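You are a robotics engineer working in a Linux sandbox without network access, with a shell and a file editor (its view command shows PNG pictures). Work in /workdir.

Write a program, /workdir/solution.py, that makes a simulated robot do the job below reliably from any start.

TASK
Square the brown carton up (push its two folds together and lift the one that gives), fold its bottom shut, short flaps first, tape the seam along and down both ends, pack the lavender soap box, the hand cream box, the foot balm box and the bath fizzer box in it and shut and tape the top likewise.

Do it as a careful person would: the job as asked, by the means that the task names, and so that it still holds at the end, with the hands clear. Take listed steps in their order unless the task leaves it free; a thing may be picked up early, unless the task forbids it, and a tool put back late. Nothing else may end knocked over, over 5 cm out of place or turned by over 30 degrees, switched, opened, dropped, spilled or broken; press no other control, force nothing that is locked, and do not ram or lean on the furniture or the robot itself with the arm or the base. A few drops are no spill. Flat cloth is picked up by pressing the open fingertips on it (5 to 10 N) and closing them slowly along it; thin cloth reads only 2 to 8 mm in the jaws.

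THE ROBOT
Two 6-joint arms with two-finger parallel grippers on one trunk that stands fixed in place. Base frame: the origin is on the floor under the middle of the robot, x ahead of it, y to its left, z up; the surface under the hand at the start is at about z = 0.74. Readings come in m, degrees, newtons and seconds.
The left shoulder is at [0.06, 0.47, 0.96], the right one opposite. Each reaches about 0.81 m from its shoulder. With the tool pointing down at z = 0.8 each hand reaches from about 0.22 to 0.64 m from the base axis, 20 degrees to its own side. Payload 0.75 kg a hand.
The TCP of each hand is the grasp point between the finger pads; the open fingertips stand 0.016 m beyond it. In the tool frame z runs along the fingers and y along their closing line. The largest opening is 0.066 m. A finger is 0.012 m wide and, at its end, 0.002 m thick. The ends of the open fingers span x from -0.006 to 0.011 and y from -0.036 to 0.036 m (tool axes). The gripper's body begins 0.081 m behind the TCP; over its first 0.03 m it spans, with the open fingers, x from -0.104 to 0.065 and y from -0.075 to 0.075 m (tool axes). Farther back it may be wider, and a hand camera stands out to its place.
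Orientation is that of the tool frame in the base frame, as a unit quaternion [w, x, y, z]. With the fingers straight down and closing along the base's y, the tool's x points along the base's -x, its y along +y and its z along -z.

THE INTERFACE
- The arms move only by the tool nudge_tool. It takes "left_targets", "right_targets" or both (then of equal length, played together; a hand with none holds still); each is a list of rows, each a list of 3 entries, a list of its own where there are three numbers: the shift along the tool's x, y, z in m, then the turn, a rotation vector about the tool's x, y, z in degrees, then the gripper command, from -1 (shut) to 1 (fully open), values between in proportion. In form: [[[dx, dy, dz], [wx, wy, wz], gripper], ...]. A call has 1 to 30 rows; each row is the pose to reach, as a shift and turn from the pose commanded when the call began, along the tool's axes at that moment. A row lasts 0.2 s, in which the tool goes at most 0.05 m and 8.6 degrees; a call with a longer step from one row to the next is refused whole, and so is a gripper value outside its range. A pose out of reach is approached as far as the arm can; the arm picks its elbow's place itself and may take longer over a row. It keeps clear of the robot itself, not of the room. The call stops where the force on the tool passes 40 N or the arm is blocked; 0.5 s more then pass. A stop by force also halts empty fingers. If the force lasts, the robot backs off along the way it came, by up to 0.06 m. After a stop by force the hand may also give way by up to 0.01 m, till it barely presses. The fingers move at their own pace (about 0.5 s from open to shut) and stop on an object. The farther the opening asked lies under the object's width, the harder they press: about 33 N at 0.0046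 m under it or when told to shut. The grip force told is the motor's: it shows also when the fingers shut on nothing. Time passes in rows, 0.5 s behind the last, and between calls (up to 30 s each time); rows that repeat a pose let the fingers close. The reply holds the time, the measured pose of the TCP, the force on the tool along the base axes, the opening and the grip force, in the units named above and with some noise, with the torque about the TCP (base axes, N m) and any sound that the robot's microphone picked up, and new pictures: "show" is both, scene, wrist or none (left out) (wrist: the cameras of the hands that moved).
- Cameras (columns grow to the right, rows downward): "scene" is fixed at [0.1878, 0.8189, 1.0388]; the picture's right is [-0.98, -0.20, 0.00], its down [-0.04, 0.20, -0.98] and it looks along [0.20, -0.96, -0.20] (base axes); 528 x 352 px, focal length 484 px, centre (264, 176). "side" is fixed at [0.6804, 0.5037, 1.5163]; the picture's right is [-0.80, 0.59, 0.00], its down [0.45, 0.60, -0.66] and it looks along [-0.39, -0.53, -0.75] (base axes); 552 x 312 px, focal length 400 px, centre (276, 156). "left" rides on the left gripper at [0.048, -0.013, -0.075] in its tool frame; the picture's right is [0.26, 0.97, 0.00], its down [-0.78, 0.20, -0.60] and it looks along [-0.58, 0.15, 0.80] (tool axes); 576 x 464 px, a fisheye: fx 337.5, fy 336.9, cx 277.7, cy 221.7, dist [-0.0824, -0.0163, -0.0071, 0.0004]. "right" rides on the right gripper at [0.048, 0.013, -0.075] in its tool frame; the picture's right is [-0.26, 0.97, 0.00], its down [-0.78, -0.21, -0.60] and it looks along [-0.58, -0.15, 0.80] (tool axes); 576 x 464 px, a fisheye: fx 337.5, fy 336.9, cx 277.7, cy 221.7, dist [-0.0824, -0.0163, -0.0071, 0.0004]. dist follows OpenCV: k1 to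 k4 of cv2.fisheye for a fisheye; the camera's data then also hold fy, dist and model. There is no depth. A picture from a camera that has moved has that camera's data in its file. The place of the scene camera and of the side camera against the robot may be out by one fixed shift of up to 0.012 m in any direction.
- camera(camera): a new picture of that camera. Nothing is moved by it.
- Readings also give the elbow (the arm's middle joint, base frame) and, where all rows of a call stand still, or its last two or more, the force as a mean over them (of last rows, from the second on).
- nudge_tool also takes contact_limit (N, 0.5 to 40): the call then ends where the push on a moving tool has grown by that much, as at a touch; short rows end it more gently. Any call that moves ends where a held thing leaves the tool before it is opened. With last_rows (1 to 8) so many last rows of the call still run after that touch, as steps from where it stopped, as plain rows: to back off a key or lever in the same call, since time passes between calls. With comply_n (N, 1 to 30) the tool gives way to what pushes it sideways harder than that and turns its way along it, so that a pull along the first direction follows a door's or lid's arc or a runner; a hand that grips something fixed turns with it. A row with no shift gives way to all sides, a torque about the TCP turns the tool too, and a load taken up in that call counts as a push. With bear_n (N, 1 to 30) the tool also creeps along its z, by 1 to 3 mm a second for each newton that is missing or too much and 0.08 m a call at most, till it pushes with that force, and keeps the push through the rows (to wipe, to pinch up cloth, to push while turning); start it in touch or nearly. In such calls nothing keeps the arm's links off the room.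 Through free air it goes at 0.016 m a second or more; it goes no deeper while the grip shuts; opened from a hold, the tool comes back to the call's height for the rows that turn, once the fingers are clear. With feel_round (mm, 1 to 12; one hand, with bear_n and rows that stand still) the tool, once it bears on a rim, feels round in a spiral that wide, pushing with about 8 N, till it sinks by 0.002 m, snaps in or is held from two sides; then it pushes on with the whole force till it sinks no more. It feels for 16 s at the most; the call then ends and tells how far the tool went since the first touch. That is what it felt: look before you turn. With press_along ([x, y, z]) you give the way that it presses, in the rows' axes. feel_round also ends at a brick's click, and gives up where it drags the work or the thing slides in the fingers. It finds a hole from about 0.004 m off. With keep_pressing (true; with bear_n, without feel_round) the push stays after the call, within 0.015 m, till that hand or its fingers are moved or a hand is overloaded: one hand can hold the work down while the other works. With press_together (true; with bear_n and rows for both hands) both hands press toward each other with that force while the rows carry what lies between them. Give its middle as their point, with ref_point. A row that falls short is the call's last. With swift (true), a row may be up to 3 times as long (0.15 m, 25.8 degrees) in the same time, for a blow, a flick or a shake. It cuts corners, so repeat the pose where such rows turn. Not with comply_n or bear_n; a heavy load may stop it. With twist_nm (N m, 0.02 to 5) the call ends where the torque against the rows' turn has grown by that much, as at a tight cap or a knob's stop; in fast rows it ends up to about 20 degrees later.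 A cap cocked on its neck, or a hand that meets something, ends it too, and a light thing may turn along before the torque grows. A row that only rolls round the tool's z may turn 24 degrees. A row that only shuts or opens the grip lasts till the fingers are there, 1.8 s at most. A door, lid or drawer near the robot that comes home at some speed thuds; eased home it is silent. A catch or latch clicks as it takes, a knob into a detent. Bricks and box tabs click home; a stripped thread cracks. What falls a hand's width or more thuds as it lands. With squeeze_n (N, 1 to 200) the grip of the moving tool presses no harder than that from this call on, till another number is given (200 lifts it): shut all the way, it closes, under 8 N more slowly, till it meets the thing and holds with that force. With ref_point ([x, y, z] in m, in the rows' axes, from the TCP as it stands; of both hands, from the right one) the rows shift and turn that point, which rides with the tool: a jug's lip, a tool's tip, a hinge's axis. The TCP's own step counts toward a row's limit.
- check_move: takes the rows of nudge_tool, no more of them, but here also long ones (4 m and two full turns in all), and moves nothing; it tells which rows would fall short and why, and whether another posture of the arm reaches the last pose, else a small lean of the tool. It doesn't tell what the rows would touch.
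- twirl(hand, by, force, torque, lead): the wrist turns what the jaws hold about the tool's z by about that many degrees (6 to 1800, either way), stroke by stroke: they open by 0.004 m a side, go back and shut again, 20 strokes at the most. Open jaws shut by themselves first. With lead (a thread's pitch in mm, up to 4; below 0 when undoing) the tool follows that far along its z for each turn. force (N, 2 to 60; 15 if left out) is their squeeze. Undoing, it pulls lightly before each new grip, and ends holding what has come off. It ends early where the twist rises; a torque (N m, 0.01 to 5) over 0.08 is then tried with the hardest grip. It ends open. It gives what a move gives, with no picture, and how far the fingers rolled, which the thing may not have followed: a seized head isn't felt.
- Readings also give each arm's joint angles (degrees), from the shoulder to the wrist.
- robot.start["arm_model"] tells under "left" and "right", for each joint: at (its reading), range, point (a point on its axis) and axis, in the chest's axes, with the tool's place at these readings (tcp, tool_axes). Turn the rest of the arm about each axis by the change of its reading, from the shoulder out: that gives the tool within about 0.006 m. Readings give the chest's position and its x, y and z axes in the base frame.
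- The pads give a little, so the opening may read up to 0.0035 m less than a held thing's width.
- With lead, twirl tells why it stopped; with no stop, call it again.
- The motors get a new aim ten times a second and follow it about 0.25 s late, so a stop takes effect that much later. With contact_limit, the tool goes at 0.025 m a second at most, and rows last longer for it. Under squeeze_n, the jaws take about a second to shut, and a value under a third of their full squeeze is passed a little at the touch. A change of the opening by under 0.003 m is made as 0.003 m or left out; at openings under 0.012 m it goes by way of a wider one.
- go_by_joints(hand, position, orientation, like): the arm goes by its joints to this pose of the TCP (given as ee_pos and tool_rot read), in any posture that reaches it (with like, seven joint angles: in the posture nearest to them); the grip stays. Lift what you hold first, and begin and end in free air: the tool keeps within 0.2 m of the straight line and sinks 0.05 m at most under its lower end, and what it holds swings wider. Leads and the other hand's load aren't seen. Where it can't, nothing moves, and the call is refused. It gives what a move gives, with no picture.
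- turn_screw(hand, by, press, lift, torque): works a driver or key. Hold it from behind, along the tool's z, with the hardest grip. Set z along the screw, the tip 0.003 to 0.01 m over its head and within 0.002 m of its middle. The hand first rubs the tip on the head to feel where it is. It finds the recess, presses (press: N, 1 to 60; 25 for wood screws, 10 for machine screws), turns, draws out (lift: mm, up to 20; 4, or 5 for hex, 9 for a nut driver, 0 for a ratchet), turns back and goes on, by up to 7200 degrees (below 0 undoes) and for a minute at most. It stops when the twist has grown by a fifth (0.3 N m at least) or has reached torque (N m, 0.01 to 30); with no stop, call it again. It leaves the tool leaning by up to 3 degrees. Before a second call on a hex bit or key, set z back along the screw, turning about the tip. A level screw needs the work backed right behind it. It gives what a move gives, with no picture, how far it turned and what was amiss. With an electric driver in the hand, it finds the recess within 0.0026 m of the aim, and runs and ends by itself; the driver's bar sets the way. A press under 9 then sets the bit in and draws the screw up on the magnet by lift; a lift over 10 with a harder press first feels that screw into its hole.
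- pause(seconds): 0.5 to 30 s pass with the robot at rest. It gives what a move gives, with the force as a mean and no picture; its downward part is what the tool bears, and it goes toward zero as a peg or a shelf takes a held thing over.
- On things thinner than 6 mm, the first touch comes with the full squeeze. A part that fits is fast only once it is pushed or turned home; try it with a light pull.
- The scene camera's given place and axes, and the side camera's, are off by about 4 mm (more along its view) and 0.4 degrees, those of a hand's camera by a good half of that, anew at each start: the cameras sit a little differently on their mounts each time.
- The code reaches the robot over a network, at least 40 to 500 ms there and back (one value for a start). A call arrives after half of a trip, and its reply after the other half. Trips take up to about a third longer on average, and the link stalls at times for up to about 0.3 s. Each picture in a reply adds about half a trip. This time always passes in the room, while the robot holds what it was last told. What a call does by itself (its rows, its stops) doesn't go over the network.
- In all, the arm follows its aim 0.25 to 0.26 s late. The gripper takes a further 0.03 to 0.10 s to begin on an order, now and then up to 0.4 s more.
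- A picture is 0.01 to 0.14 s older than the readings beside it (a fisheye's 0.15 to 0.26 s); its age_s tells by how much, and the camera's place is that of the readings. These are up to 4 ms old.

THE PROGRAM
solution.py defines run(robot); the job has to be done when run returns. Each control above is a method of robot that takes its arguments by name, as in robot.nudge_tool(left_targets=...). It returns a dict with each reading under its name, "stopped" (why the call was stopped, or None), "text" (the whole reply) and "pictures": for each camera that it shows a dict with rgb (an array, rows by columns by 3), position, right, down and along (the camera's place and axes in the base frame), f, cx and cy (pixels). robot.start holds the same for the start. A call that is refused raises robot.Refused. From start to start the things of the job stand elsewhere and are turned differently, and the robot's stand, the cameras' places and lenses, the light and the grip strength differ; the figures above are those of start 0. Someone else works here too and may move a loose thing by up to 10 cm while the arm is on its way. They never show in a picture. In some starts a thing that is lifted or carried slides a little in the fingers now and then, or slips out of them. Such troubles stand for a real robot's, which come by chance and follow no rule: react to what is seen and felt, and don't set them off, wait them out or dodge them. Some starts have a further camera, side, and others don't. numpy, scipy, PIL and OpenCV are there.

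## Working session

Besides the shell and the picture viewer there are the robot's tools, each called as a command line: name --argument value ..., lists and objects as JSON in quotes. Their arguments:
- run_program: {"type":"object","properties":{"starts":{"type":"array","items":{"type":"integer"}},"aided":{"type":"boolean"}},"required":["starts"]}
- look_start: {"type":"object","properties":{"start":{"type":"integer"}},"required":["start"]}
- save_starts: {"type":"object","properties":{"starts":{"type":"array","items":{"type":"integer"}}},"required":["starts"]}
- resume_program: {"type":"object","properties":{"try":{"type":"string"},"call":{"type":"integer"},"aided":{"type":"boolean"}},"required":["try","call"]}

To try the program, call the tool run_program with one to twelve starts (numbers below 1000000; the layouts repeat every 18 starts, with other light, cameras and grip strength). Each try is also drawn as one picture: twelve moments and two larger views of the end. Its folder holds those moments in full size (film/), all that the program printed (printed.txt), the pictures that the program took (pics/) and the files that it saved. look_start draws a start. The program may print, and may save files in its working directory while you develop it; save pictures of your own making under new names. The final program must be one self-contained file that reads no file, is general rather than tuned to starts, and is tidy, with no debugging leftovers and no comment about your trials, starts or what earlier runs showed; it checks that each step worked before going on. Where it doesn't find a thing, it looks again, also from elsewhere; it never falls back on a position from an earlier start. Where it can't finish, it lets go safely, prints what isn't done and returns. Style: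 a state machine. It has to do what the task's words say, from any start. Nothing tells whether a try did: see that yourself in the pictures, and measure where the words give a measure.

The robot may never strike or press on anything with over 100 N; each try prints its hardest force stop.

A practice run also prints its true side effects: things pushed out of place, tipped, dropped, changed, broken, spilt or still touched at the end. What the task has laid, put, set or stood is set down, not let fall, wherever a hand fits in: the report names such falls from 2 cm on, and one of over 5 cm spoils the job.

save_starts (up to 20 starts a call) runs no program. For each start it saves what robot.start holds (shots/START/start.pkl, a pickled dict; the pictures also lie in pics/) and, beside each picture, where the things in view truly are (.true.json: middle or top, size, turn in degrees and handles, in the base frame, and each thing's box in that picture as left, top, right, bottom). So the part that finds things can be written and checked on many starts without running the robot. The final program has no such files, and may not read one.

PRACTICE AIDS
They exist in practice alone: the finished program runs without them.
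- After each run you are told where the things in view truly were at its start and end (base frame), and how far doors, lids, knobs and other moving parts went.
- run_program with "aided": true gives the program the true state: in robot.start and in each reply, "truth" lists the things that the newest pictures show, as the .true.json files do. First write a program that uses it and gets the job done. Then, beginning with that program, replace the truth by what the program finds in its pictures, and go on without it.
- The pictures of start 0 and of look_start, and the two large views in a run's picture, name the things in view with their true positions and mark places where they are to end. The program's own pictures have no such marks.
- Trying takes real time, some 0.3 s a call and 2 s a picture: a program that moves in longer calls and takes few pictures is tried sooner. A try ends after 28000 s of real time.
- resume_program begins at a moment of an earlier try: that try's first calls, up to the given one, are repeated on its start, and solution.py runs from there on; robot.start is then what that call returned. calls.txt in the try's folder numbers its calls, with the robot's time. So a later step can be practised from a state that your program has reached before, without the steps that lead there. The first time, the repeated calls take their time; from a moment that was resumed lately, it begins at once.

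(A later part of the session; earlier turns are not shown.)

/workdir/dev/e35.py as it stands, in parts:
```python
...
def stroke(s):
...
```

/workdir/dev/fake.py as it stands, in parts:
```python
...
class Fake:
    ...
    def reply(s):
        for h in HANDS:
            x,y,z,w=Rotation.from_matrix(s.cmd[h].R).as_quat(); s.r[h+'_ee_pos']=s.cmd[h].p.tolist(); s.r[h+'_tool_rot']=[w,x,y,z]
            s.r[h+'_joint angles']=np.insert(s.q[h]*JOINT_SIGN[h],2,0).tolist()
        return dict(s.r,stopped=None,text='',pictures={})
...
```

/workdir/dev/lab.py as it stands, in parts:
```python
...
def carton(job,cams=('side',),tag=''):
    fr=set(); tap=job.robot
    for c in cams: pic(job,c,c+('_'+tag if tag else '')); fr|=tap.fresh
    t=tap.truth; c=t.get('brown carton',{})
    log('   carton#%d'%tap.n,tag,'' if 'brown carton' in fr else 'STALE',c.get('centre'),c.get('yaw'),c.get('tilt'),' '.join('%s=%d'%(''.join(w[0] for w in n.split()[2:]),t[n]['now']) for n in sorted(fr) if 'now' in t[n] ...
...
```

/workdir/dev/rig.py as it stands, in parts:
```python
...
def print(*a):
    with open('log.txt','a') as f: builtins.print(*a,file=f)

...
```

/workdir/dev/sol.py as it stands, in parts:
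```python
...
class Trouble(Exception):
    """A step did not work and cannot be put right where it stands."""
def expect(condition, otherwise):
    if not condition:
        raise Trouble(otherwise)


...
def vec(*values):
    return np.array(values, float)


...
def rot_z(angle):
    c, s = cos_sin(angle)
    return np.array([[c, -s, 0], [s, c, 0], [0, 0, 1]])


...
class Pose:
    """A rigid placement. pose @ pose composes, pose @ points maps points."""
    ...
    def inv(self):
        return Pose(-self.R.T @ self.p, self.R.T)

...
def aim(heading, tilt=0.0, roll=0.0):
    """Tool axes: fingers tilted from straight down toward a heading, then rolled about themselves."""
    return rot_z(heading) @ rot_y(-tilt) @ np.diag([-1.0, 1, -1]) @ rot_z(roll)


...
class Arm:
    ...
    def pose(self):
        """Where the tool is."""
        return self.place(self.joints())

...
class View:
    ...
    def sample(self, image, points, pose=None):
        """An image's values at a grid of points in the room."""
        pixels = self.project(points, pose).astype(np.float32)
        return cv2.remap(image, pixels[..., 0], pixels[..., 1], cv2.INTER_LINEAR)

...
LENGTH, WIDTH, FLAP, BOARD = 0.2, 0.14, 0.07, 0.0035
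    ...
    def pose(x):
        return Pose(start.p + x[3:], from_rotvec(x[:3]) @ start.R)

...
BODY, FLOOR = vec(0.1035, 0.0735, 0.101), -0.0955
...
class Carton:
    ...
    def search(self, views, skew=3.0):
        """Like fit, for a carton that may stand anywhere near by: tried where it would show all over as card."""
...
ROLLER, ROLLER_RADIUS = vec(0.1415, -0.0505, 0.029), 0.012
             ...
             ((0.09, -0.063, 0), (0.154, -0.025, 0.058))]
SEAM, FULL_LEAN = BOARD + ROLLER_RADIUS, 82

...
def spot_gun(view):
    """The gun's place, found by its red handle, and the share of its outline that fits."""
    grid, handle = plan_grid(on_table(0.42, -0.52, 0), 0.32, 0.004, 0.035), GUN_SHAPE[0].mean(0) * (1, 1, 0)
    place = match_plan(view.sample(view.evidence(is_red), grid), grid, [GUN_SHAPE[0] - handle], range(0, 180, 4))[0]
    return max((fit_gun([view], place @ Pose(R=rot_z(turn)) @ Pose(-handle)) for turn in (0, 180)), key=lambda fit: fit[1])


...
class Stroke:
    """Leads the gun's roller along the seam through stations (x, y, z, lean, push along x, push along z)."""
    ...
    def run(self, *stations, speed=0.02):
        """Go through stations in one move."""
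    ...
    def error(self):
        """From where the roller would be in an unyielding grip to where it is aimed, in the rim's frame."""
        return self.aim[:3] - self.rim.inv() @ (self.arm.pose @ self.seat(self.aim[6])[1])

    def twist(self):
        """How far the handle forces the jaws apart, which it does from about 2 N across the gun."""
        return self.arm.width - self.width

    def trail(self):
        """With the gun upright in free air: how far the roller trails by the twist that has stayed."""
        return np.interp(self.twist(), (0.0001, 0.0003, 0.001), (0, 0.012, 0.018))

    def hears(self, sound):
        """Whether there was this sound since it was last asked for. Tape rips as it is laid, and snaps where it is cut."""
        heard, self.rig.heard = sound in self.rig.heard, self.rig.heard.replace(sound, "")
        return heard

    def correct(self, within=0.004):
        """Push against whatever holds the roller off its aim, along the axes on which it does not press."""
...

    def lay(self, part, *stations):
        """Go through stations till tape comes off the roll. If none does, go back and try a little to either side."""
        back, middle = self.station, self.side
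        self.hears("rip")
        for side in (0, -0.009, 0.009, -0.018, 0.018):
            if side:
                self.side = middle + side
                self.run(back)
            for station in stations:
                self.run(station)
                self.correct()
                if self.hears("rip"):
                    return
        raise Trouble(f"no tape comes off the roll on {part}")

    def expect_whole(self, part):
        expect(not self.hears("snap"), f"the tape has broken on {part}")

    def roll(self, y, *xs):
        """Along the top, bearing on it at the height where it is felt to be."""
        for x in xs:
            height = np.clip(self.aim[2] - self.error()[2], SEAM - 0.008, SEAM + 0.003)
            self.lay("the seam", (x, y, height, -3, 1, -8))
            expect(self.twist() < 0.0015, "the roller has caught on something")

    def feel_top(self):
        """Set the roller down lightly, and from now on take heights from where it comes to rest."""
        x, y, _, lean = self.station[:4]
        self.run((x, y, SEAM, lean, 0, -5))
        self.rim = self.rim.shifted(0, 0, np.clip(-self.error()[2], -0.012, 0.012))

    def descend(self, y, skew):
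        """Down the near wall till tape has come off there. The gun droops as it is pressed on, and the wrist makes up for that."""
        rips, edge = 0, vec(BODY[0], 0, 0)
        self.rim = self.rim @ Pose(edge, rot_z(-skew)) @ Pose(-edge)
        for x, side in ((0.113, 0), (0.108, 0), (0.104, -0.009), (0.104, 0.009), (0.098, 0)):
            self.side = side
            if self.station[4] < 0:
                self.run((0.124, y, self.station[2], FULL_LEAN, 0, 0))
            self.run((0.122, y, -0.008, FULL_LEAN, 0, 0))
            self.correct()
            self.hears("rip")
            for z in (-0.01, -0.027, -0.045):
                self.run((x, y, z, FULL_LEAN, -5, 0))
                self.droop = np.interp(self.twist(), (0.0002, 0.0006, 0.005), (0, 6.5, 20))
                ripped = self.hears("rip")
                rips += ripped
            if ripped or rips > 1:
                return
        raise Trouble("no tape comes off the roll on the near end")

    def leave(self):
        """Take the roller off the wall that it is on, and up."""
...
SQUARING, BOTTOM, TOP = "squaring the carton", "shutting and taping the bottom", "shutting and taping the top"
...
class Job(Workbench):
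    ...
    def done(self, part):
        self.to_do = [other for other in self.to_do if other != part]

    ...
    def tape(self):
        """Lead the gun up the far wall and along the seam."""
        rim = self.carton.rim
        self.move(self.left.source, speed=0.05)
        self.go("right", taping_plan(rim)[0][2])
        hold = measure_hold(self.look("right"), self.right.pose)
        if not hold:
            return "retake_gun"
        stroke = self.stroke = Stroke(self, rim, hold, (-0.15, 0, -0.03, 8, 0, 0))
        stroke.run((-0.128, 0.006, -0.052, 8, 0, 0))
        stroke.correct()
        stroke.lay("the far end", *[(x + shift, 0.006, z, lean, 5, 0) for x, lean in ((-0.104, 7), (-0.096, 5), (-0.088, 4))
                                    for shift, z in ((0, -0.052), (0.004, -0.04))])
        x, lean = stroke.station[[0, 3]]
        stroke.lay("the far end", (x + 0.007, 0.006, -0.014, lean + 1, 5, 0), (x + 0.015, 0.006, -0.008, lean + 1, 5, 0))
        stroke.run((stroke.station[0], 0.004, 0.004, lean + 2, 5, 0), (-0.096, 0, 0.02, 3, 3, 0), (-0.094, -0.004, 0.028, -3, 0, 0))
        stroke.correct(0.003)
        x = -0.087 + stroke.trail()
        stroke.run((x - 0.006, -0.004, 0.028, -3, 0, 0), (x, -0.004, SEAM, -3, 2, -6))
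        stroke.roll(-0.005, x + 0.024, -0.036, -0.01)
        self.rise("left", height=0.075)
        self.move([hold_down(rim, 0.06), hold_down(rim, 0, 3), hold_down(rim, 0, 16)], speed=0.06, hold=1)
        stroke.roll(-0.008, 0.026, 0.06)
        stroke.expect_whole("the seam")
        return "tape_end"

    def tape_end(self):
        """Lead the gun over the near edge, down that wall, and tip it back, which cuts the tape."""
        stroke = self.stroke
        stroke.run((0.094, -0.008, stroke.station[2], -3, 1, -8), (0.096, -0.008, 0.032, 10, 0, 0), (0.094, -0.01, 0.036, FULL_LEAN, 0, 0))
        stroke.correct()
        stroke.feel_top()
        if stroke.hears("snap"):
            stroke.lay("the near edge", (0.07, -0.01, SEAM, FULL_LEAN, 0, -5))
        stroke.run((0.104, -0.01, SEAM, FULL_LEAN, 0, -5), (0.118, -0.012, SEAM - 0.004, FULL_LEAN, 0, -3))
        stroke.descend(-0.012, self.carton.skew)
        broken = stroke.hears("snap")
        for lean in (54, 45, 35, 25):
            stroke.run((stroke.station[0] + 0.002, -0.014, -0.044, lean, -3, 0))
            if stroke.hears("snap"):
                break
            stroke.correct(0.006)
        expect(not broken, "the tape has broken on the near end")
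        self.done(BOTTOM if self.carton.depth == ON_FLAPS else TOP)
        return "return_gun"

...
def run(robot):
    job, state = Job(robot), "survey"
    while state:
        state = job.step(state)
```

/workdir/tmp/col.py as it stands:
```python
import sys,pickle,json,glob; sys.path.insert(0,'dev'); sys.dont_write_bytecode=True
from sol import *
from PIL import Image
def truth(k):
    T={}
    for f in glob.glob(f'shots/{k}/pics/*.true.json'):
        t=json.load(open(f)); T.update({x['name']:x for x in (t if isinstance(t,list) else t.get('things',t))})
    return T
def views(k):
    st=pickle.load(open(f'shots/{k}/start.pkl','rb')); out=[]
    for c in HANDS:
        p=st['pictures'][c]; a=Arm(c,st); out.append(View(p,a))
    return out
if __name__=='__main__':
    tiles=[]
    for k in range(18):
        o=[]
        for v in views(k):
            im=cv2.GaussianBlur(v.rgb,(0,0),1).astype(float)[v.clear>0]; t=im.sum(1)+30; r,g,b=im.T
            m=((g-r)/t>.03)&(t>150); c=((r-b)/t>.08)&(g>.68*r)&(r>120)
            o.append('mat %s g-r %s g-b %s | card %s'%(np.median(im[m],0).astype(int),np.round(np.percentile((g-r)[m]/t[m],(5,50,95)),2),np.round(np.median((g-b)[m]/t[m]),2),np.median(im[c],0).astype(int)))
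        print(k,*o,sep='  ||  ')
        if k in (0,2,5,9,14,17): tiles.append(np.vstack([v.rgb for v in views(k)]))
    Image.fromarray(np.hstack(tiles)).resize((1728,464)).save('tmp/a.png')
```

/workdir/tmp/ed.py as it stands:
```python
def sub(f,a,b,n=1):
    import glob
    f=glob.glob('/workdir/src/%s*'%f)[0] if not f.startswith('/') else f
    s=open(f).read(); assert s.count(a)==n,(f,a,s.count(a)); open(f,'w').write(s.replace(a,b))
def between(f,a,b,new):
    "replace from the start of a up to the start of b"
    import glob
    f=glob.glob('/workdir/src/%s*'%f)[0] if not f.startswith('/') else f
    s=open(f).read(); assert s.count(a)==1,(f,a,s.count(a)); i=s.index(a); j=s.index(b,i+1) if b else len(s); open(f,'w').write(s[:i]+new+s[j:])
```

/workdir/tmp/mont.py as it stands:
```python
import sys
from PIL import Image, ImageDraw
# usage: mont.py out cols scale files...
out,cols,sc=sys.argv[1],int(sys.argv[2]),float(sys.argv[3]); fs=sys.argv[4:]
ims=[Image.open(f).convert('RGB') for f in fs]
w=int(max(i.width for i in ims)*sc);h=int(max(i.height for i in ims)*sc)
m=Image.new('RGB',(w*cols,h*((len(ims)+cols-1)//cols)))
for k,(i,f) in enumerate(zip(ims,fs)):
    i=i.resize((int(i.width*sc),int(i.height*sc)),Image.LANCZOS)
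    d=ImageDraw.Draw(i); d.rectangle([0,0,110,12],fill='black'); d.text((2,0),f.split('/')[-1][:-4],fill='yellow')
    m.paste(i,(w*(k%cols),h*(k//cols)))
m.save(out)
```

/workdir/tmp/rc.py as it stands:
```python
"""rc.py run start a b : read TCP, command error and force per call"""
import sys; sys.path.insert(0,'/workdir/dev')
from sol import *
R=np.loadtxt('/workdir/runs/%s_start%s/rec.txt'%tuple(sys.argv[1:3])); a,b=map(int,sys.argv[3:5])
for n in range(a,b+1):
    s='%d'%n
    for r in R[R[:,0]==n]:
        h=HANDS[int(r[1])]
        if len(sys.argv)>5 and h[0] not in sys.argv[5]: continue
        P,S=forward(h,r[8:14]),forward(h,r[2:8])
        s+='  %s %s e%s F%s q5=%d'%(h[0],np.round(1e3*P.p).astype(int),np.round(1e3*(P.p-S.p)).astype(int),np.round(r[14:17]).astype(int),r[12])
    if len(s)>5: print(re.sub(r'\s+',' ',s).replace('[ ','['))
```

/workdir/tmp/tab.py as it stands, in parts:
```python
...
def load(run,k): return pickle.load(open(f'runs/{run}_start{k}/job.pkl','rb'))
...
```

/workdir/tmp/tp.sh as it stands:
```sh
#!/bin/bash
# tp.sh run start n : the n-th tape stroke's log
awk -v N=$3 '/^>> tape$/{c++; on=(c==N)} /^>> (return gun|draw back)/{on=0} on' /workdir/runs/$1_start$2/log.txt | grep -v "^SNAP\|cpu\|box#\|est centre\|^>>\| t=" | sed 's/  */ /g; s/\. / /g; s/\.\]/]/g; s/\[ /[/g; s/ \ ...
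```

```bash
cd /workdir && bash tmp/tp.sh 089 24 4 | cut -c1-130; echo;  bash tmp/tp.sh 089 24 5 | head -8 | cut -c1-130; sed -n '/def leave/,$p' src/65_gun.py
```

```text
#1165 [-128 6 -52 8 0 0 0] err [0 -2 6] w 21.7 G21 F [-3 -5 -4] TRUE [-123 8 -62] rot [-0.2 -1] th -0.1
#1167 [-128 6 -52 8 0 0 0] err [-1 -1 4] w 21.7 G21 F [-3 -6 -5] TRUE [-123 7 -60] rot [-0.4 -0.5] th -0.1
#1169 [-128 6 -52 8 0 0 0] err [-2 0 1] w 21.7 G21 F [-3 -6 -5] TRUE [-121 6 -57] rot [-0.2 -0.9] th 0.5
#1171 [-104 6 -52 7 5 0 0] err [-6 1 0] w 23.0 G21 F [-8 -6 -4] TRUE [-115 4 -57] rot [-0 5] th 1.2
#1173 [-100 6 -40 7 5 0 0] err [-2 0 2] w 23.0 G21 F [-7 -6 -4] TRUE [-115 2 -47] rot [0.7 4.9] th 2.9
#1175 [-96 6 -52 5 5 0 0] err [-1 -1 0] w 23.2 G21 F [0 4 -4] TRUE [-114 4 -57] rot [0.6 5.7] th 1.8
#1177 [-92 6 -40 5 5 0 0] err [-2 0 1] w 23.5 G21 F [-6 -6 -7] TRUE [-115 -1 -47] rot [1.7 7.1] th 3.7
#1179 [-88 6 -52 4 5 0 0] err [-2 -2 1] w 23.8 G21 F [-2 4 -3] TRUE [-115 -2 -59] rot [2.6 8.1] th 3.4
#1181 [-84 6 -40 4 5 0 0] err [-1 0 1] w 24.0 G21 F [-7 -6 -5] TRUE [-115 -2 -47] rot [2.1 8.9] th 4.0 < rip, snap, rip>
#1183 [-77 6 -14 5 5 0 0] err [1 -2 1] w 24.5 G21 F [-8 -5 -5] TRUE [-115 -1 -21] rot [2.1 10.3] th 5.7 < rip>
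#1185 [-94 -4 28 -3 0 0 0] err [2 -2 -4] w 21.7 G21 F [3 3 -5] TRUE [-92 -6 24] rot [1.4 -0.6] th 3.8 < rip>
#1187 [-94 -4 28 -3 0 0 0] err [1 -1 -1] w 21.7 G21 F [3 5 -4] TRUE [-91 -8 20] rot [1.5 -0.3] th 3.8
#1189 [-87 -4 16 -3 2 -6 0] err [-6 6 -5] w 21.7 G21 F [-2 -1 9] TRUE [-70 -4 14] rot [-1.5 -2.3] th 0.2 < rip>
#1191 [-63 -5 18 -3 1 -8 0] err [1 0 -2] w 22.0 G21 F [-4 -4 7] TRUE [-52 2 15] rot [-2 -2.6] th -0.4 < rip>
#1193 [-36 -5 18 -3 1 -8 0] err [2 -1 0] w 22.0 G20 F [-4 -4 9] TRUE [-23 2 14] rot [-1.5 -3.2] th 0.2 < rip>
#1195 [-10 -5 18 -3 1 -8 0] err [1 -1 1] w 22.2 G21 F [-5 -2 8] TRUE [8 3 14] rot [-2 -4.4] th -0.2 < rip>
#1199 [26 -8 17 -3 1 -8 0] err [0 -3 3] w 23.0 G21 F [-3 -2 7] TRUE [52 2 15] rot [-2.2 -6.6] th -0.3 < rip, rip>
#1201 [60 -8 15 -3 1 -8 0] err [-2 -2 3] w 23.5 G21 F [-3 -4 6] TRUE [94 4 15] rot [-2.6 -8.3] th -0.4 < rip>
 TROUBLE the roller has caught on something ['step', 'tape', 'roll', 'expect']

#1281 [-128 6 -52 8 0 0 0] err [0 -1 5] w 21.7 G21 F [-4 -4 -4] TRUE [-125 7 -58] rot [-0 -0.5] th -0.7
#1283 [-128 6 -52 8 0 0 0] err [-2 -2 3] w 21.7 G21 F [-4 -5 -5] TRUE [-122 9 -57] rot [-0.2 -0.8] th -1.0
#1285 [-104 6 -52 7 5 0 0] err [-8 0 4] w 22.5 G21 F [-7 -4 -5] TRUE [-115 5 -58] rot [0.3 5.9] th 0.6
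#1287 [-104 6 -52 7 5 0 0] err [-9 -1 3] w 22.5 G21 F [-5 -6 -6] TRUE [-116 4 -57] rot [1.4 5.9] th 1.4
#1289 [-100 6 -40 7 5 0 0] err [-4 -1 1] w 22.5 G21 F [-5 -6 -6] TRUE [-113 1 -44] rot [2 5.3] th 3.3
#1291 [-96 6 -52 5 5 0 0] err [-2 -2 0] w 22.7 G21 F [1 3 -5] TRUE [-115 0 -56] rot [2.6 6.3] th 3.0
#1293 [-92 6 -40 5 5 0 0] err [0 -2 1] w 23.0 G21 F [-6 -7 -6] TRUE [-113 -2 -44] rot [3.1 6.4] th 4.3
#1295 [-88 6 -52 4 5 0 0] err [1 -2 -1] w 23.0 G20 F [-1 3 -2] TRUE [-114 -2 -56] rot [3.2 7.6] th 3.8
    def leave(self):
        """Take the roller off the wall that it is on, and up."""
        x, y, z, lean = self.station[:4]
        x = np.copysign(0.13, x) if z < 0 else x
        self.extra[:] = 0
        self.run((x, y, self.aim[2] + 0.006, lean, 0, 0))
        self.run((x, y, 0.04, max(lean, 40) if x > 0.1 else lean, 0, 0), speed=0.06)


def taping_plan(rim):
    """The stroke in two runs, since the wrist passes through straight as the gun leans forward."""
    upright = ((-0.15, 0, -0.03, 8), (-0.085, 0, -0.05, 5), (-0.09, 0, SEAM, -3), (0, 0, SEAM, -3), (0.09, 0, SEAM, -3))
    leaning = [(x, -0.01, z, steepest_lean(rim, z)) for x, z in ((0.094, SEAM), (0.123, -0.008), (0.11, -0.027), (0.11, -0.045))]
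    return [("right", np.vstack([hand_points(HANDLE_WIDTH), GUN_LOAD]), [gun_hand(rim, *station) for station in run])
            for run in (upright, leaning)]
```

```bash
cd /workdir
ls runs/089_start24/pics | grep right | awk -F_ '$1>325 && $1<350' | tr '\n' ' '; grep -n "camera" runs/089_start24/calls.txt | awk -F: '$1>280 && $1<310' | tr '\n' ' '; ls runs/089_start24/film | head -20
```

```text
327_right.json 327_right.png 331_right.json 331_right.png 340_right.json 340_right.png 346_right.json 346_right.png 281:281 637.8 s camera 286:286 644.5 s camera 289:289 648.8 s camera 293:293 661.0 s camera 301:301 674.5 s camera 307:307 688.8 s camera 309:309 691.6 s camera 00_0s.png
01_1433s.png
02_2120s.png
03_2150s.png
04_2226s.png
05_2311s.png
06_2329s.png
07_2348s.png
08_2361s.png
09_2370s.png
10_2381s.png
11_2453s.png
```

```bash
cd /workdir/runs/089_start24 && python3 /workdir/tmp/mont.py /workdir/tmp/m.png 2 1.0 pics/331_right.png pics/340_right.png $(ls pics/*_scene.png | awk -F'[/_]' '$2>=349 && $2<=353' | head -2)
```

```text
(no output)
```

View /workdir/tmp/m.png

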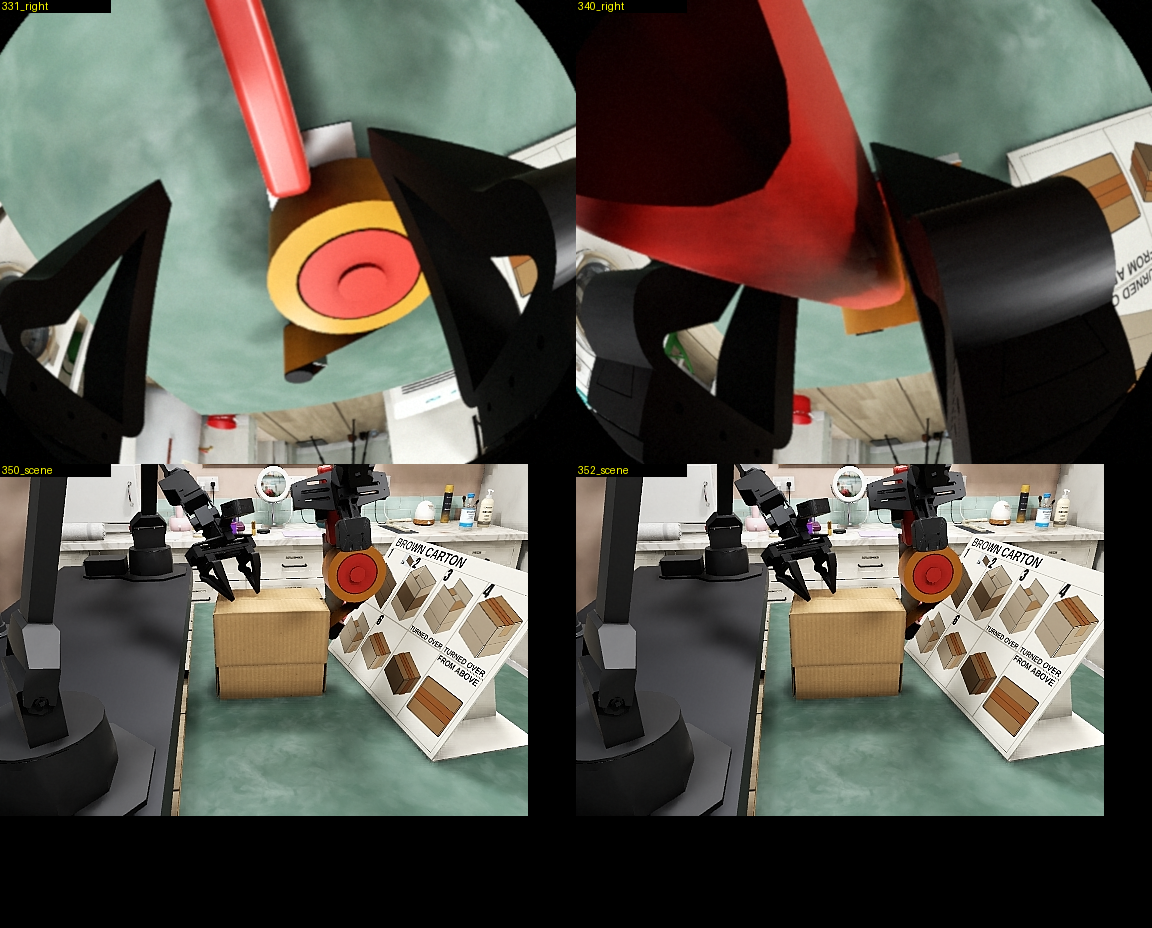

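```bash
cd /workdir && cat tmp/tab.py | head -20; cat > tmp/gp.py <<'E'
import sys; sys.path.insert(0,'/workdir/dev'); sys.path.insert(0,'/workdir/tmp')
from lab import *
import pickle
ims=[]
for k in (0,1,5):
    J=pickle.load(open('/workdir/runs/053_start%d/job.pkl'%k,'rb'))
    J=J[0] if isinstance(J,tuple) else J
    views=[v for v in (J['views'] if isinstance(J,dict) else J.views) if v.hand=='right']
    sp=sorted(((spot_gun(v),v) for v in views[:6]),key=lambda s:-s[0][1])[:2]
    for (g,sh),v in sp:
        x,y=np.meshgrid(np.arange(-.06,.18,.0005),np.arange(.08,-.09,-.0005))
        im=v.sample(v.rgb,g@np.stack([x,y,0*x+.003],-1)).astype(np.uint8).copy()
        im[:6,::20]=(255,0,0); im[::20,:6]=(255,0,0); im[160,:14]=(0,0,255); im[:14,120]=(0,0,255)
        cv2.circle(im,(int((ROLLER[0]+.06)*2000),int((.08-ROLLER[1])*2000)),24,(255,255,0),1)
        ims.append(im); print(k,sh,np.round(g.inv()@v.pose.p,2))
Image.fromarray(np.vstack([np.hstack(ims[i:i+2]) for i in range(0,6,2)])).save('/workdir/tmp/m.png')
E
python3 tmp/gp.py
```

```text
from col import *
def load(run,k): return pickle.load(open(f'runs/{run}_start{k}/job.pkl','rb'))
if __name__=='__main__':
  tiles=[]; S=.003
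  xs=np.arange(.9,.1,-S); ys=np.arange(.7,-.85,-S); Y,X=np.meshgrid(ys,xs); G=np.stack([X,Y,np.full_like(X,.74)],-1)
  for k in (0,2,5,6,8,1):
    j,t=load('053',k); img=np.zeros(X.shape+(3,),np.uint8); best=np.zeros(X.shape)
    for v in j.views:
        d=np.linalg.norm(G-v.pose.p,axis=-1); w=v.sample(v.clear,G)*(v.pose.p[2]-.74)/d; s=v.sample(v.rgb,G); img[w>best]=s[w>best]; best=np.maximum(best,w)
    px=lambda P:np.array([((.7-p[1])/S,(.9-p[0])/S) for p in P]).astype(np.int32)
    cv2.polylines(img,[px(j.table.outline[:,0])],True,(255,255,0)); cv2.polylines(img,[px(np.c_[j.table.far,j.table.ys])],False,(255,0,255))
    tiles.append(img)
  Image.fromarray(np.vstack([np.hstack(tiles[i:i+3]) for i in (0,3)])).save('tmp/a.png')
0 0.7287234042553191 [-0.17  0.04  0.42]
0 0.5517241379310345 [ 0.58 -0.08  0.28]
1 0.6797385620915033 [-0.22 -0.04  0.42]
1 0.17006802721088435 [-0.48  0.02  0.28]
5 0.7287234042553191 [-0.2   0.16  0.42]
5 0.1724137931034483 [-0.38 -0.19  0.21]
```

View /workdir/tmp/m.png

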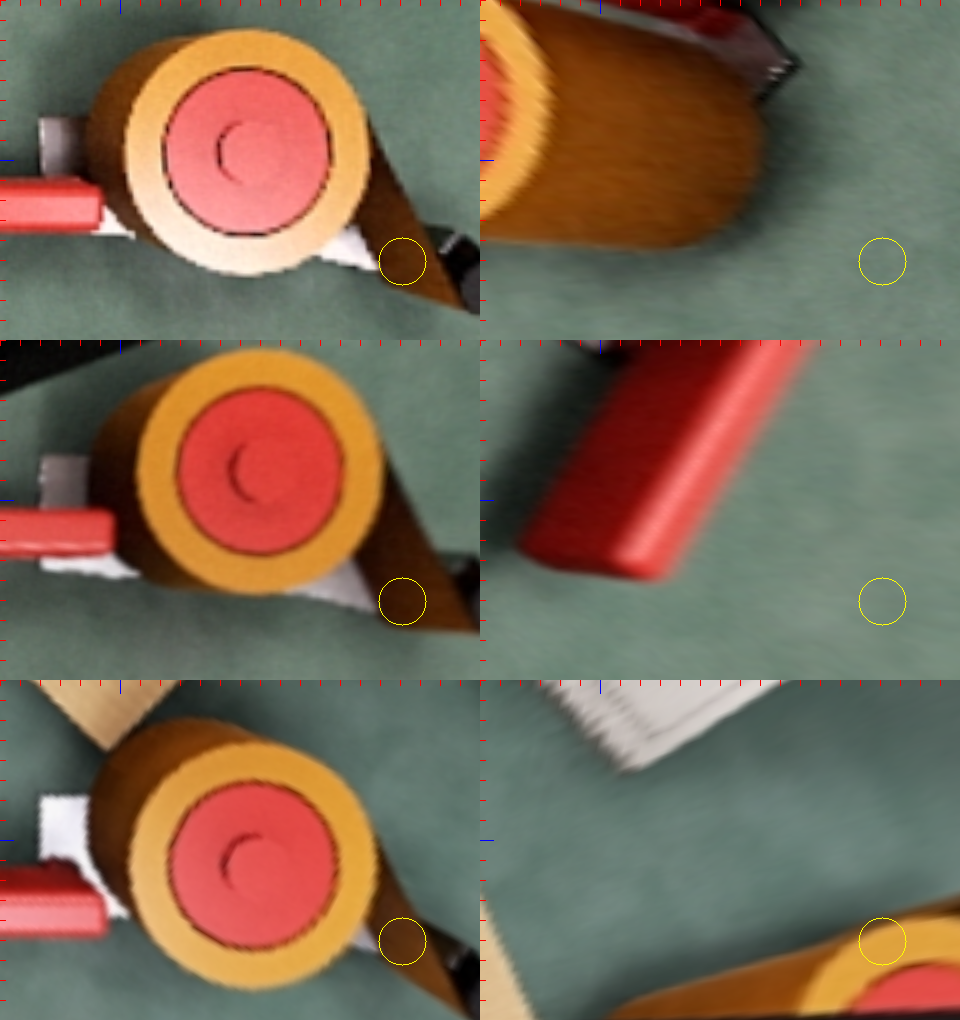

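```bash
cd /workdir && cat > tmp/ts.py <<'E'
import sys,glob,re,numpy as np
pat=re.compile(r'#(\d+) \[(.*?)\] err \[(.*?)\] w ([\d.]+) G(\d+) F \[(.*?)\] TRUE \[(.*?)\] rot \[(.*?)\] th (\S+)')
def strokes(runs):
    for d in sorted(sum((glob.glob('/workdir/runs/%s_start*'%r) for r in runs),[])):
        try: L=open(d+'/log.txt').read()
        except Exception: continue
        for k,part in enumerate(L.split('>> tape\n')[1:]):
            part=re.split(r'>> (?:return gun|draw back)',part)[0]; rows=[]; heard=''
            for line in part.split('\n'):
                if 'heard:' in line: heard+=line.split('heard:')[1]
                m=pat.search(line)
                if m:
                    f=lambda s:np.array(s.split(),float)
                    rows.append(dict(n=int(m[1]),aim=f(m[2]),err=f(m[3]),w=float(m[4]),G=int(m[5]),F=f(m[6]),true=f(m[7]),rot=f(m[8]),th=float(m[9]),heard=heard)); heard=''
            if rows: yield d[14:].replace('_start','s')+'.%d'%(k+1),rows
if __name__=='__main__':
  for name,rows in strokes(sys.argv[1:]):
    r0=rows[0]; e=lambda r:np.round(r['true']-(r['aim'][:3]-r['err'])).astype(int)
    top=[r for r in rows if r['aim'][5]==-8 and r['aim'][3]<10]
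    lean=[r for r in rows if r['aim'][5]==-5 and r['aim'][3]>60][:1]
    s='%-9s G%d start%s'%(name,r0['G'],e(r0))
    if top: s+=' top%s tw %.1f..%.1f Fz%d'%(e(top[0]),min(r['rot'][1] for r in top),max(r['rot'][1] for r in top),np.mean([r['F'][2] for r in top]))
    if lean: s+=' near%s'%e(lean[0])
    print(re.sub(r'\[ +','[',re.sub(r' +',' ',s)))
E
python3 tmp/ts.py 082 083 086 089
```

```text
Traceback (most recent call last):
  File "/workdir/tmp/ts.py", line 19, in <module>
    top=[r for r in rows if r['aim'][5]==-8 and r['aim'][3]<10]
                            ~~~~~~~~^^^
IndexError: index 5 is out of bounds for axis 0 with size 5
```

```bash
cd /workdir && sed -i "s/                if m:/                if m and len(m[2].split())>5:/" tmp/ts.py && python3 tmp/ts.py 082 083 086 089
```

```text
089s19.1 G33 start[2 -5 2] top[2 -1 -1] tw -1.1..0.0 Fz5 near[1 3 -4]
089s19.2 G33 start[3 0 0] top[4 6 0] tw -1.3..-0.6 Fz3
089s19.3 G33 start[0 3 1] top[1 6 -1] tw -1.4..-0.1 Fz2
089s19.4 G33 start[2 0 0] top[2 4 0] tw -1.0..-0.6 Fz3 near[-4 5 -2]
089s19.5 G33 start[1 -2 3] top[-1 -3 1] tw -0.3..0.9 Fz2 near[-2 4 -2]
089s19.6 G33 start[1 4 0] top[2 7 -2] tw -1.8..-0.6 Fz7
089s19.7 G33 start[0 2 1] top[4 5 -1] tw -0.9..-0.4 Fz7
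089s20.1 G33 start[1 4 2] top[-1 4 0] tw -1.0..-0.2 Fz5 near[-1 8 -1]
089s20.2 G33 start[0 2 4] top[1 1 3] tw -1.3..-0.5 Fz4 near[2 3 0]
089s20.3 G32 start[2 1 4] top[-2 0 2] tw -0.2..0.3 Fz5 near[2 0 3]
089s24.1 G21 start[6 0 -8]
089s24.2 G20 start[5 1 -11]
089s24.3 G21 start[4 0 -5] top[9 4 -8] tw -1.9..-1.4 Fz7 near[-12 11 -5]
089s24.4 G21 start[5 0 -4] top[12 7 -5] tw -8.3..-2.6 Fz7
089s24.5 G21 start[3 0 -1]
```

```bash
cd /workdir/tmp && python3 - <<'E'
from ed import *
between('65_',"    def lay(self, part","    def expect_whole",'''    def press(self, *stations):
        """Go through stations till tape comes off the roll. Returns whether it did."""
        self.hears("rip")
        for station in stations:
            self.run(station)
            self.correct()
            if self.hears("rip"):
                return True
        return False

    def lay(self, part, *stations):
        """Like press, but if no tape comes, go back and try a little to either side."""
        back, middle = self.station, self.side
        for side in (0, -0.009, 0.009):
            if side:
                self.side = middle + side
                self.run(back)
            if self.press(*stations):
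                return
        raise Trouble(f"no tape comes off the roll on {part}")

''')
between('65_',"    def roll(self, y","    def feel_top",'''    def climb(self, y):
        """Up the far wall. The weaker the grip, the more the gun leans, so that its weight helps to press the roller on."""
        weak = np.interp(self.arm.reply["right_gripper_force"], (22, 30), (1, 0))
        lean, z = 9 + 7 * weak, -0.036 + 0.008 * weak
        self.run((-0.13, y, z, lean, 0, 0))
        self.correct()
        self.lay("the far end", *[(x + shift, y, z + rise, lean, 5, 0) for x in (-0.104, -0.096, -0.088)
                                  for shift, rise in ((0, 0), (0.003, 0.012))])
        x = self.station[0]
        self.hears("snap")
        self.press((x + 0.005, y, -0.011, lean + 2, 5, 0), (x + 0.012, y, -0.004, lean + 2, 5, 0))
        self.run((self.station[0], y, 0.006, lean + 2, 5, 0), (-0.096, y - 0.003, 0.022, 6, 3, 0))

    def roll(self, y, *xs):
        """Along the top, bearing on it at the height where it is felt to be."""
        for x in xs:
            height = np.clip(self.aim[2] - self.error()[2], SEAM - 0.008, SEAM + 0.012)
            self.lay("the seam", (x, y, height, TOP_LEAN, 1, -7))
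            expect(self.twist() < 0.002, "the roller has caught on something")

''')
between('65_',"    def descend(self","    def leave(self",'''    def feel_edge(self, y, skew):
        """Roll on till the roller drops over the near edge, and from now on take places from that edge and its wall."""
        for x in np.arange(0.104, 0.15, 0.007):
            self.run((x, y, SEAM - 0.004, FULL_LEAN, 0, -3))
            if x > 0.11 and self.error()[2] > 0.003:
                edge = vec(BODY[0], 0, 0)
                shift = np.clip(x - self.error()[0] - 0.117, -0.004, 0.025)
                self.rim = self.rim @ Pose(edge + (shift, 0, 0), rot_z(-skew)) @ Pose(-edge)
                self.aim[0] -= shift
                return
        raise Trouble("the roller does not come to the near edge")

    def descend(self, y):
        """Down the near wall till tape has come off there. The gun droops as it is pressed on, and the wrist makes up for that."""
        rips = 0
        for x, side in ((0.113, 0), (0.108, 0), (0.104, -0.009), (0.104, 0.009), (0.098, 0)):
            self.side = side
            if self.station[4] < 0:
                self.run((0.124, y, self.station[2], FULL_LEAN, 0, 0))
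            self.run((0.122, y, -0.008, FULL_LEAN, 0, 0))
            self.correct()
            self.hears("rip")
            for z in (-0.01, -0.023, WALL_END):
                self.expect_whole("the near end")
                self.run((x, y, z, FULL_LEAN, -5, 0))
                expect(self.error()[0] < 0.016, "the roller is not on the near wall")
                self.droop = np.interp(self.twist(), (0.0002, 0.0006, 0.005), (0, 6.5, 20))
                ripped = self.hears("rip")
                rips += ripped
            if ripped or rips > 1:
                return
        raise Trouble("no tape comes off the roll on the near end")

    def cut(self, y):
        """Tip the gun back till its blade has cut the tape."""
        self.rig.heard = ""
        for lean in (54, 45, 35, 25, 18):
            self.run((self.station[0] + 0.002, y, WALL_END, lean, -3, 0))
            if self.rig.heard.rfind("snap") > self.rig.heard.rfind("rip"):
                return
            self.correct(0.006)

''')
sub('65_',"SEAM, FULL_LEAN = BOARD + ROLLER_RADIUS, 82","SEAM, WALL_END, TOP_LEAN, FULL_LEAN = BOARD + ROLLER_RADIUS, -0.037, 1, 82")
sub('65_',"""((-0.15, 0, -0.03, 8), (-0.085, 0, -0.05, 5), (-0.09, 0, SEAM, -3), (0, 0, SEAM, -3), (0.09, 0, SEAM, -3))""",
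 """[(-0.15, 0, -0.02, 9), (-0.095, 0, -0.036, 13)] + [(x, 0, SEAM, TOP_LEAN) for x in (-0.09, 0, 0.09)]""")
sub('65_',"(0.11, -0.027), (0.11, -0.045))]","(0.11, WALL_END))]")
between('80_',"        stroke = self.stroke = Stroke","        self.rise(\"left\", height=0.075)","""        stroke = self.stroke = Stroke(self, rim, hold, (-0.15, 0, -0.02, 9, 0, 0))
        stroke.climb(0.003)
        stroke.run((-0.094, -0.004, 0.032, TOP_LEAN, 0, 0))
        stroke.correct(0.003)
        x = -0.087 + stroke.trail()
        stroke.run((x - 0.006, -0.004, 0.032, TOP_LEAN, 0, 0), (x, -0.004, SEAM, TOP_LEAN, 2, -6))
        stroke.roll(-0.005, x + 0.024, -0.036, -0.01)
""")
between('80_',"        stroke.run((0.094, -0.008, stroke.station[2], -3","        self.done(BOTTOM","""        height = stroke.station[2]
        stroke.run((0.09, -0.008, height, TOP_LEAN, 1, -7), (0.094, -0.008, height + 0.018, 12, 0, 0),
                   (0.094, -0.01, height + 0.022, FULL_LEAN, 0, 0))
        stroke.correct()
        stroke.feel_top()
        if stroke.hears("snap"):
            stroke.lay("the near edge", (0.07, -0.01, SEAM, FULL_LEAN, 0, -5))
        stroke.feel_edge(-0.011, self.carton.skew)
        stroke.descend(-0.012)
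        stroke.cut(-0.014)
""")
E
cd /workdir; grep -n "def hold_seam" -A14 src/61_touches.py; grep -n "SNAP pick_box" runs/089_start24/log.txt; awk '/SNAP pick_box call 927/{f=1} f{print} /SNAP set_box call 996/{exit}' runs/089_start24/log.txt | cut -c1-200 | grep -v "fit#" | head -40; python3 tmp/rc.py 089 24 927 941 l
```

```text
121:def hold_seam(rim, twist, tip, force):
122-    """The open left hand turns about one fingertip till the other stands on the second long flap."""
123-    R, finger = rot_z(twist) @ rot_y(-tip) @ aim(90, 42), vec(0, 0.034, 0)
124-    point = FRONT_CORNER + finger * (tip > 0)
125-    return Touch(rim, point, R, vec(0.028, -0.027, BOARD) + R @ (point - FRONT_CORNER - finger), (0, 0, -force))
126-
127-
128-def hold_down(rim, height, force=0):
129-    """The left hand on the carton's edge, beside the way of the tape gun."""
130-    return Touch(rim, FRONT_CORNER, aim(90, 48), (0, -0.06, BOARD + height), (0, 0, -force))
131-
132-
133-def folding_plan(rim, first):
134-    left, right = both(fold, rim, (first, 0.1, 0.015), (first, 0.055, 0.015), (max(first, 0), 0.055), (90, 0.043))
135-    held = hold_seam(rim, 42, 0, 0)
376:SNAP pick_box call 907 t 1643.4
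385:SNAP pick_box call 927 t 1681.6
420:SNAP pick_box call 981 t 1771.2
429:SNAP pick_box call 1009 t 1815.4
438:SNAP pick_box call 1037 t 1863.0
SNAP pick_box call 927 t 1681.6
>> pick box
   match 0.53 gap 7 True
   ! 937 stopped in row 5 (left hand): the held thing left the tool; the commanded pose is now the measured one
   TROUBLE the hands were stopped: stopped in row 5 (left hand): the held thing left the tool; the commanded pose is now the measured one ['step', 'pick_box', 'move', 'expect']
#937 t=1700.5  l e[ 4.  -0.4 11.1] 1.5° F[ 0.5  0.2 -2.2] w8.5 r e[-1.5 -0.9 -0. ] 0.2° F[ 0.7 -0.1  0.5] w65.8
>>   failed: the hands were stopped: stopped in row 5 (left hand): the held thing left the tool; the commanded pose is now the measured one
   cpu 0.4
   box#940 [0.307 0.004 0.792] yaw -170.7 up [0.001 0.    1.   ] rms 1.4 bbf=90 btf=-79 bw=92 fbf=90 lbf=90 ltf=0 lw=87 rbf=94
   est centre [0.31  0.011 0.794] yaw -172.1 skew -2.1 [-75.   2. -83.   0.]
SNAP draw_back call 941 t 1702.7
>> draw back
   match 0.52 gap 1 True
   cpu 1.3
   box#959 [0.308 0.004 0.792] yaw -170.6 up [-0.002  0.003  1.   ] rms 1.4 bbf=90 btf=-79 bw=92 fbf=90 ftf=-79 lbf=90 ltf=0 lw=87 rtf=0
   est centre [0.31  0.011 0.794] yaw -172.1 skew -2.1 [-75.   2. -83.   0.]
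SNAP look_again call 960 t 1724.0
>> look again
   match 0.35 gap 1 True
   match 0.45 gap 6 True
   match 0.51 gap 4 True
   cpu 19.4
   box#980 [0.308 0.004 0.792] yaw -170.8 up [-0.003  0.005  1.   ] rms 1.4 btf=-79 bw=92 fbf=90 ftf=-79 ltf=0 lw=87 rtf=0 rw=87
   est centre [0.309 0.008 0.794] yaw -172.3 skew -1.7 [-79.   3. -77.   0.]
   tray true [0.397, 0.325, 0.746] 173.0 est-true [ 4.  3. -6.]
    hand cream box [0.453, 0.271, 0.761] 172.0 [4. 5.] 0
    foot balm box [0.333, 0.378, 0.758] 173.0 [6. 4.] 0
    bath fizzer box [0.314, 0.295, 0.769] 173.0 [6. 5.] -1
SNAP pick_box call 981 t 1771.2
>> pick box
   match 0.52 gap 0 True
   cpu 0.2
SNAP set_box call 996 t 1794.1
927 l [364 2 906] e[-2 0 -15] F[1 -2 -2] q5=67
928 l [364 2 906] e[-2 0 -15] F[1 -2 -3] q5=67
929 l [364 2 906] e[-2 1 -14] F[1 -1 -3] q5=68
930 l [456 282 866] e[90 281 -54] F[1 -1 3] q5=78
931 l [456 282 865] e[2 -1 4] F[1 -1 2] q5=78
933 l [452 274 817] e[-2 -9 -45] F[1 0 2] q5=71
934 l [452 276 814] e[1 0 3] F[-4 1 1] q5=71
935 l [453 277 784] e[-1 -2 -27] F[0 0 3] q5=67
936 l [452 277 783] e[0 -3 4] F[-1 1 4] q5=67
941 l [452 276 861] e[0 0 1] F[1 0 0] q5=77
```

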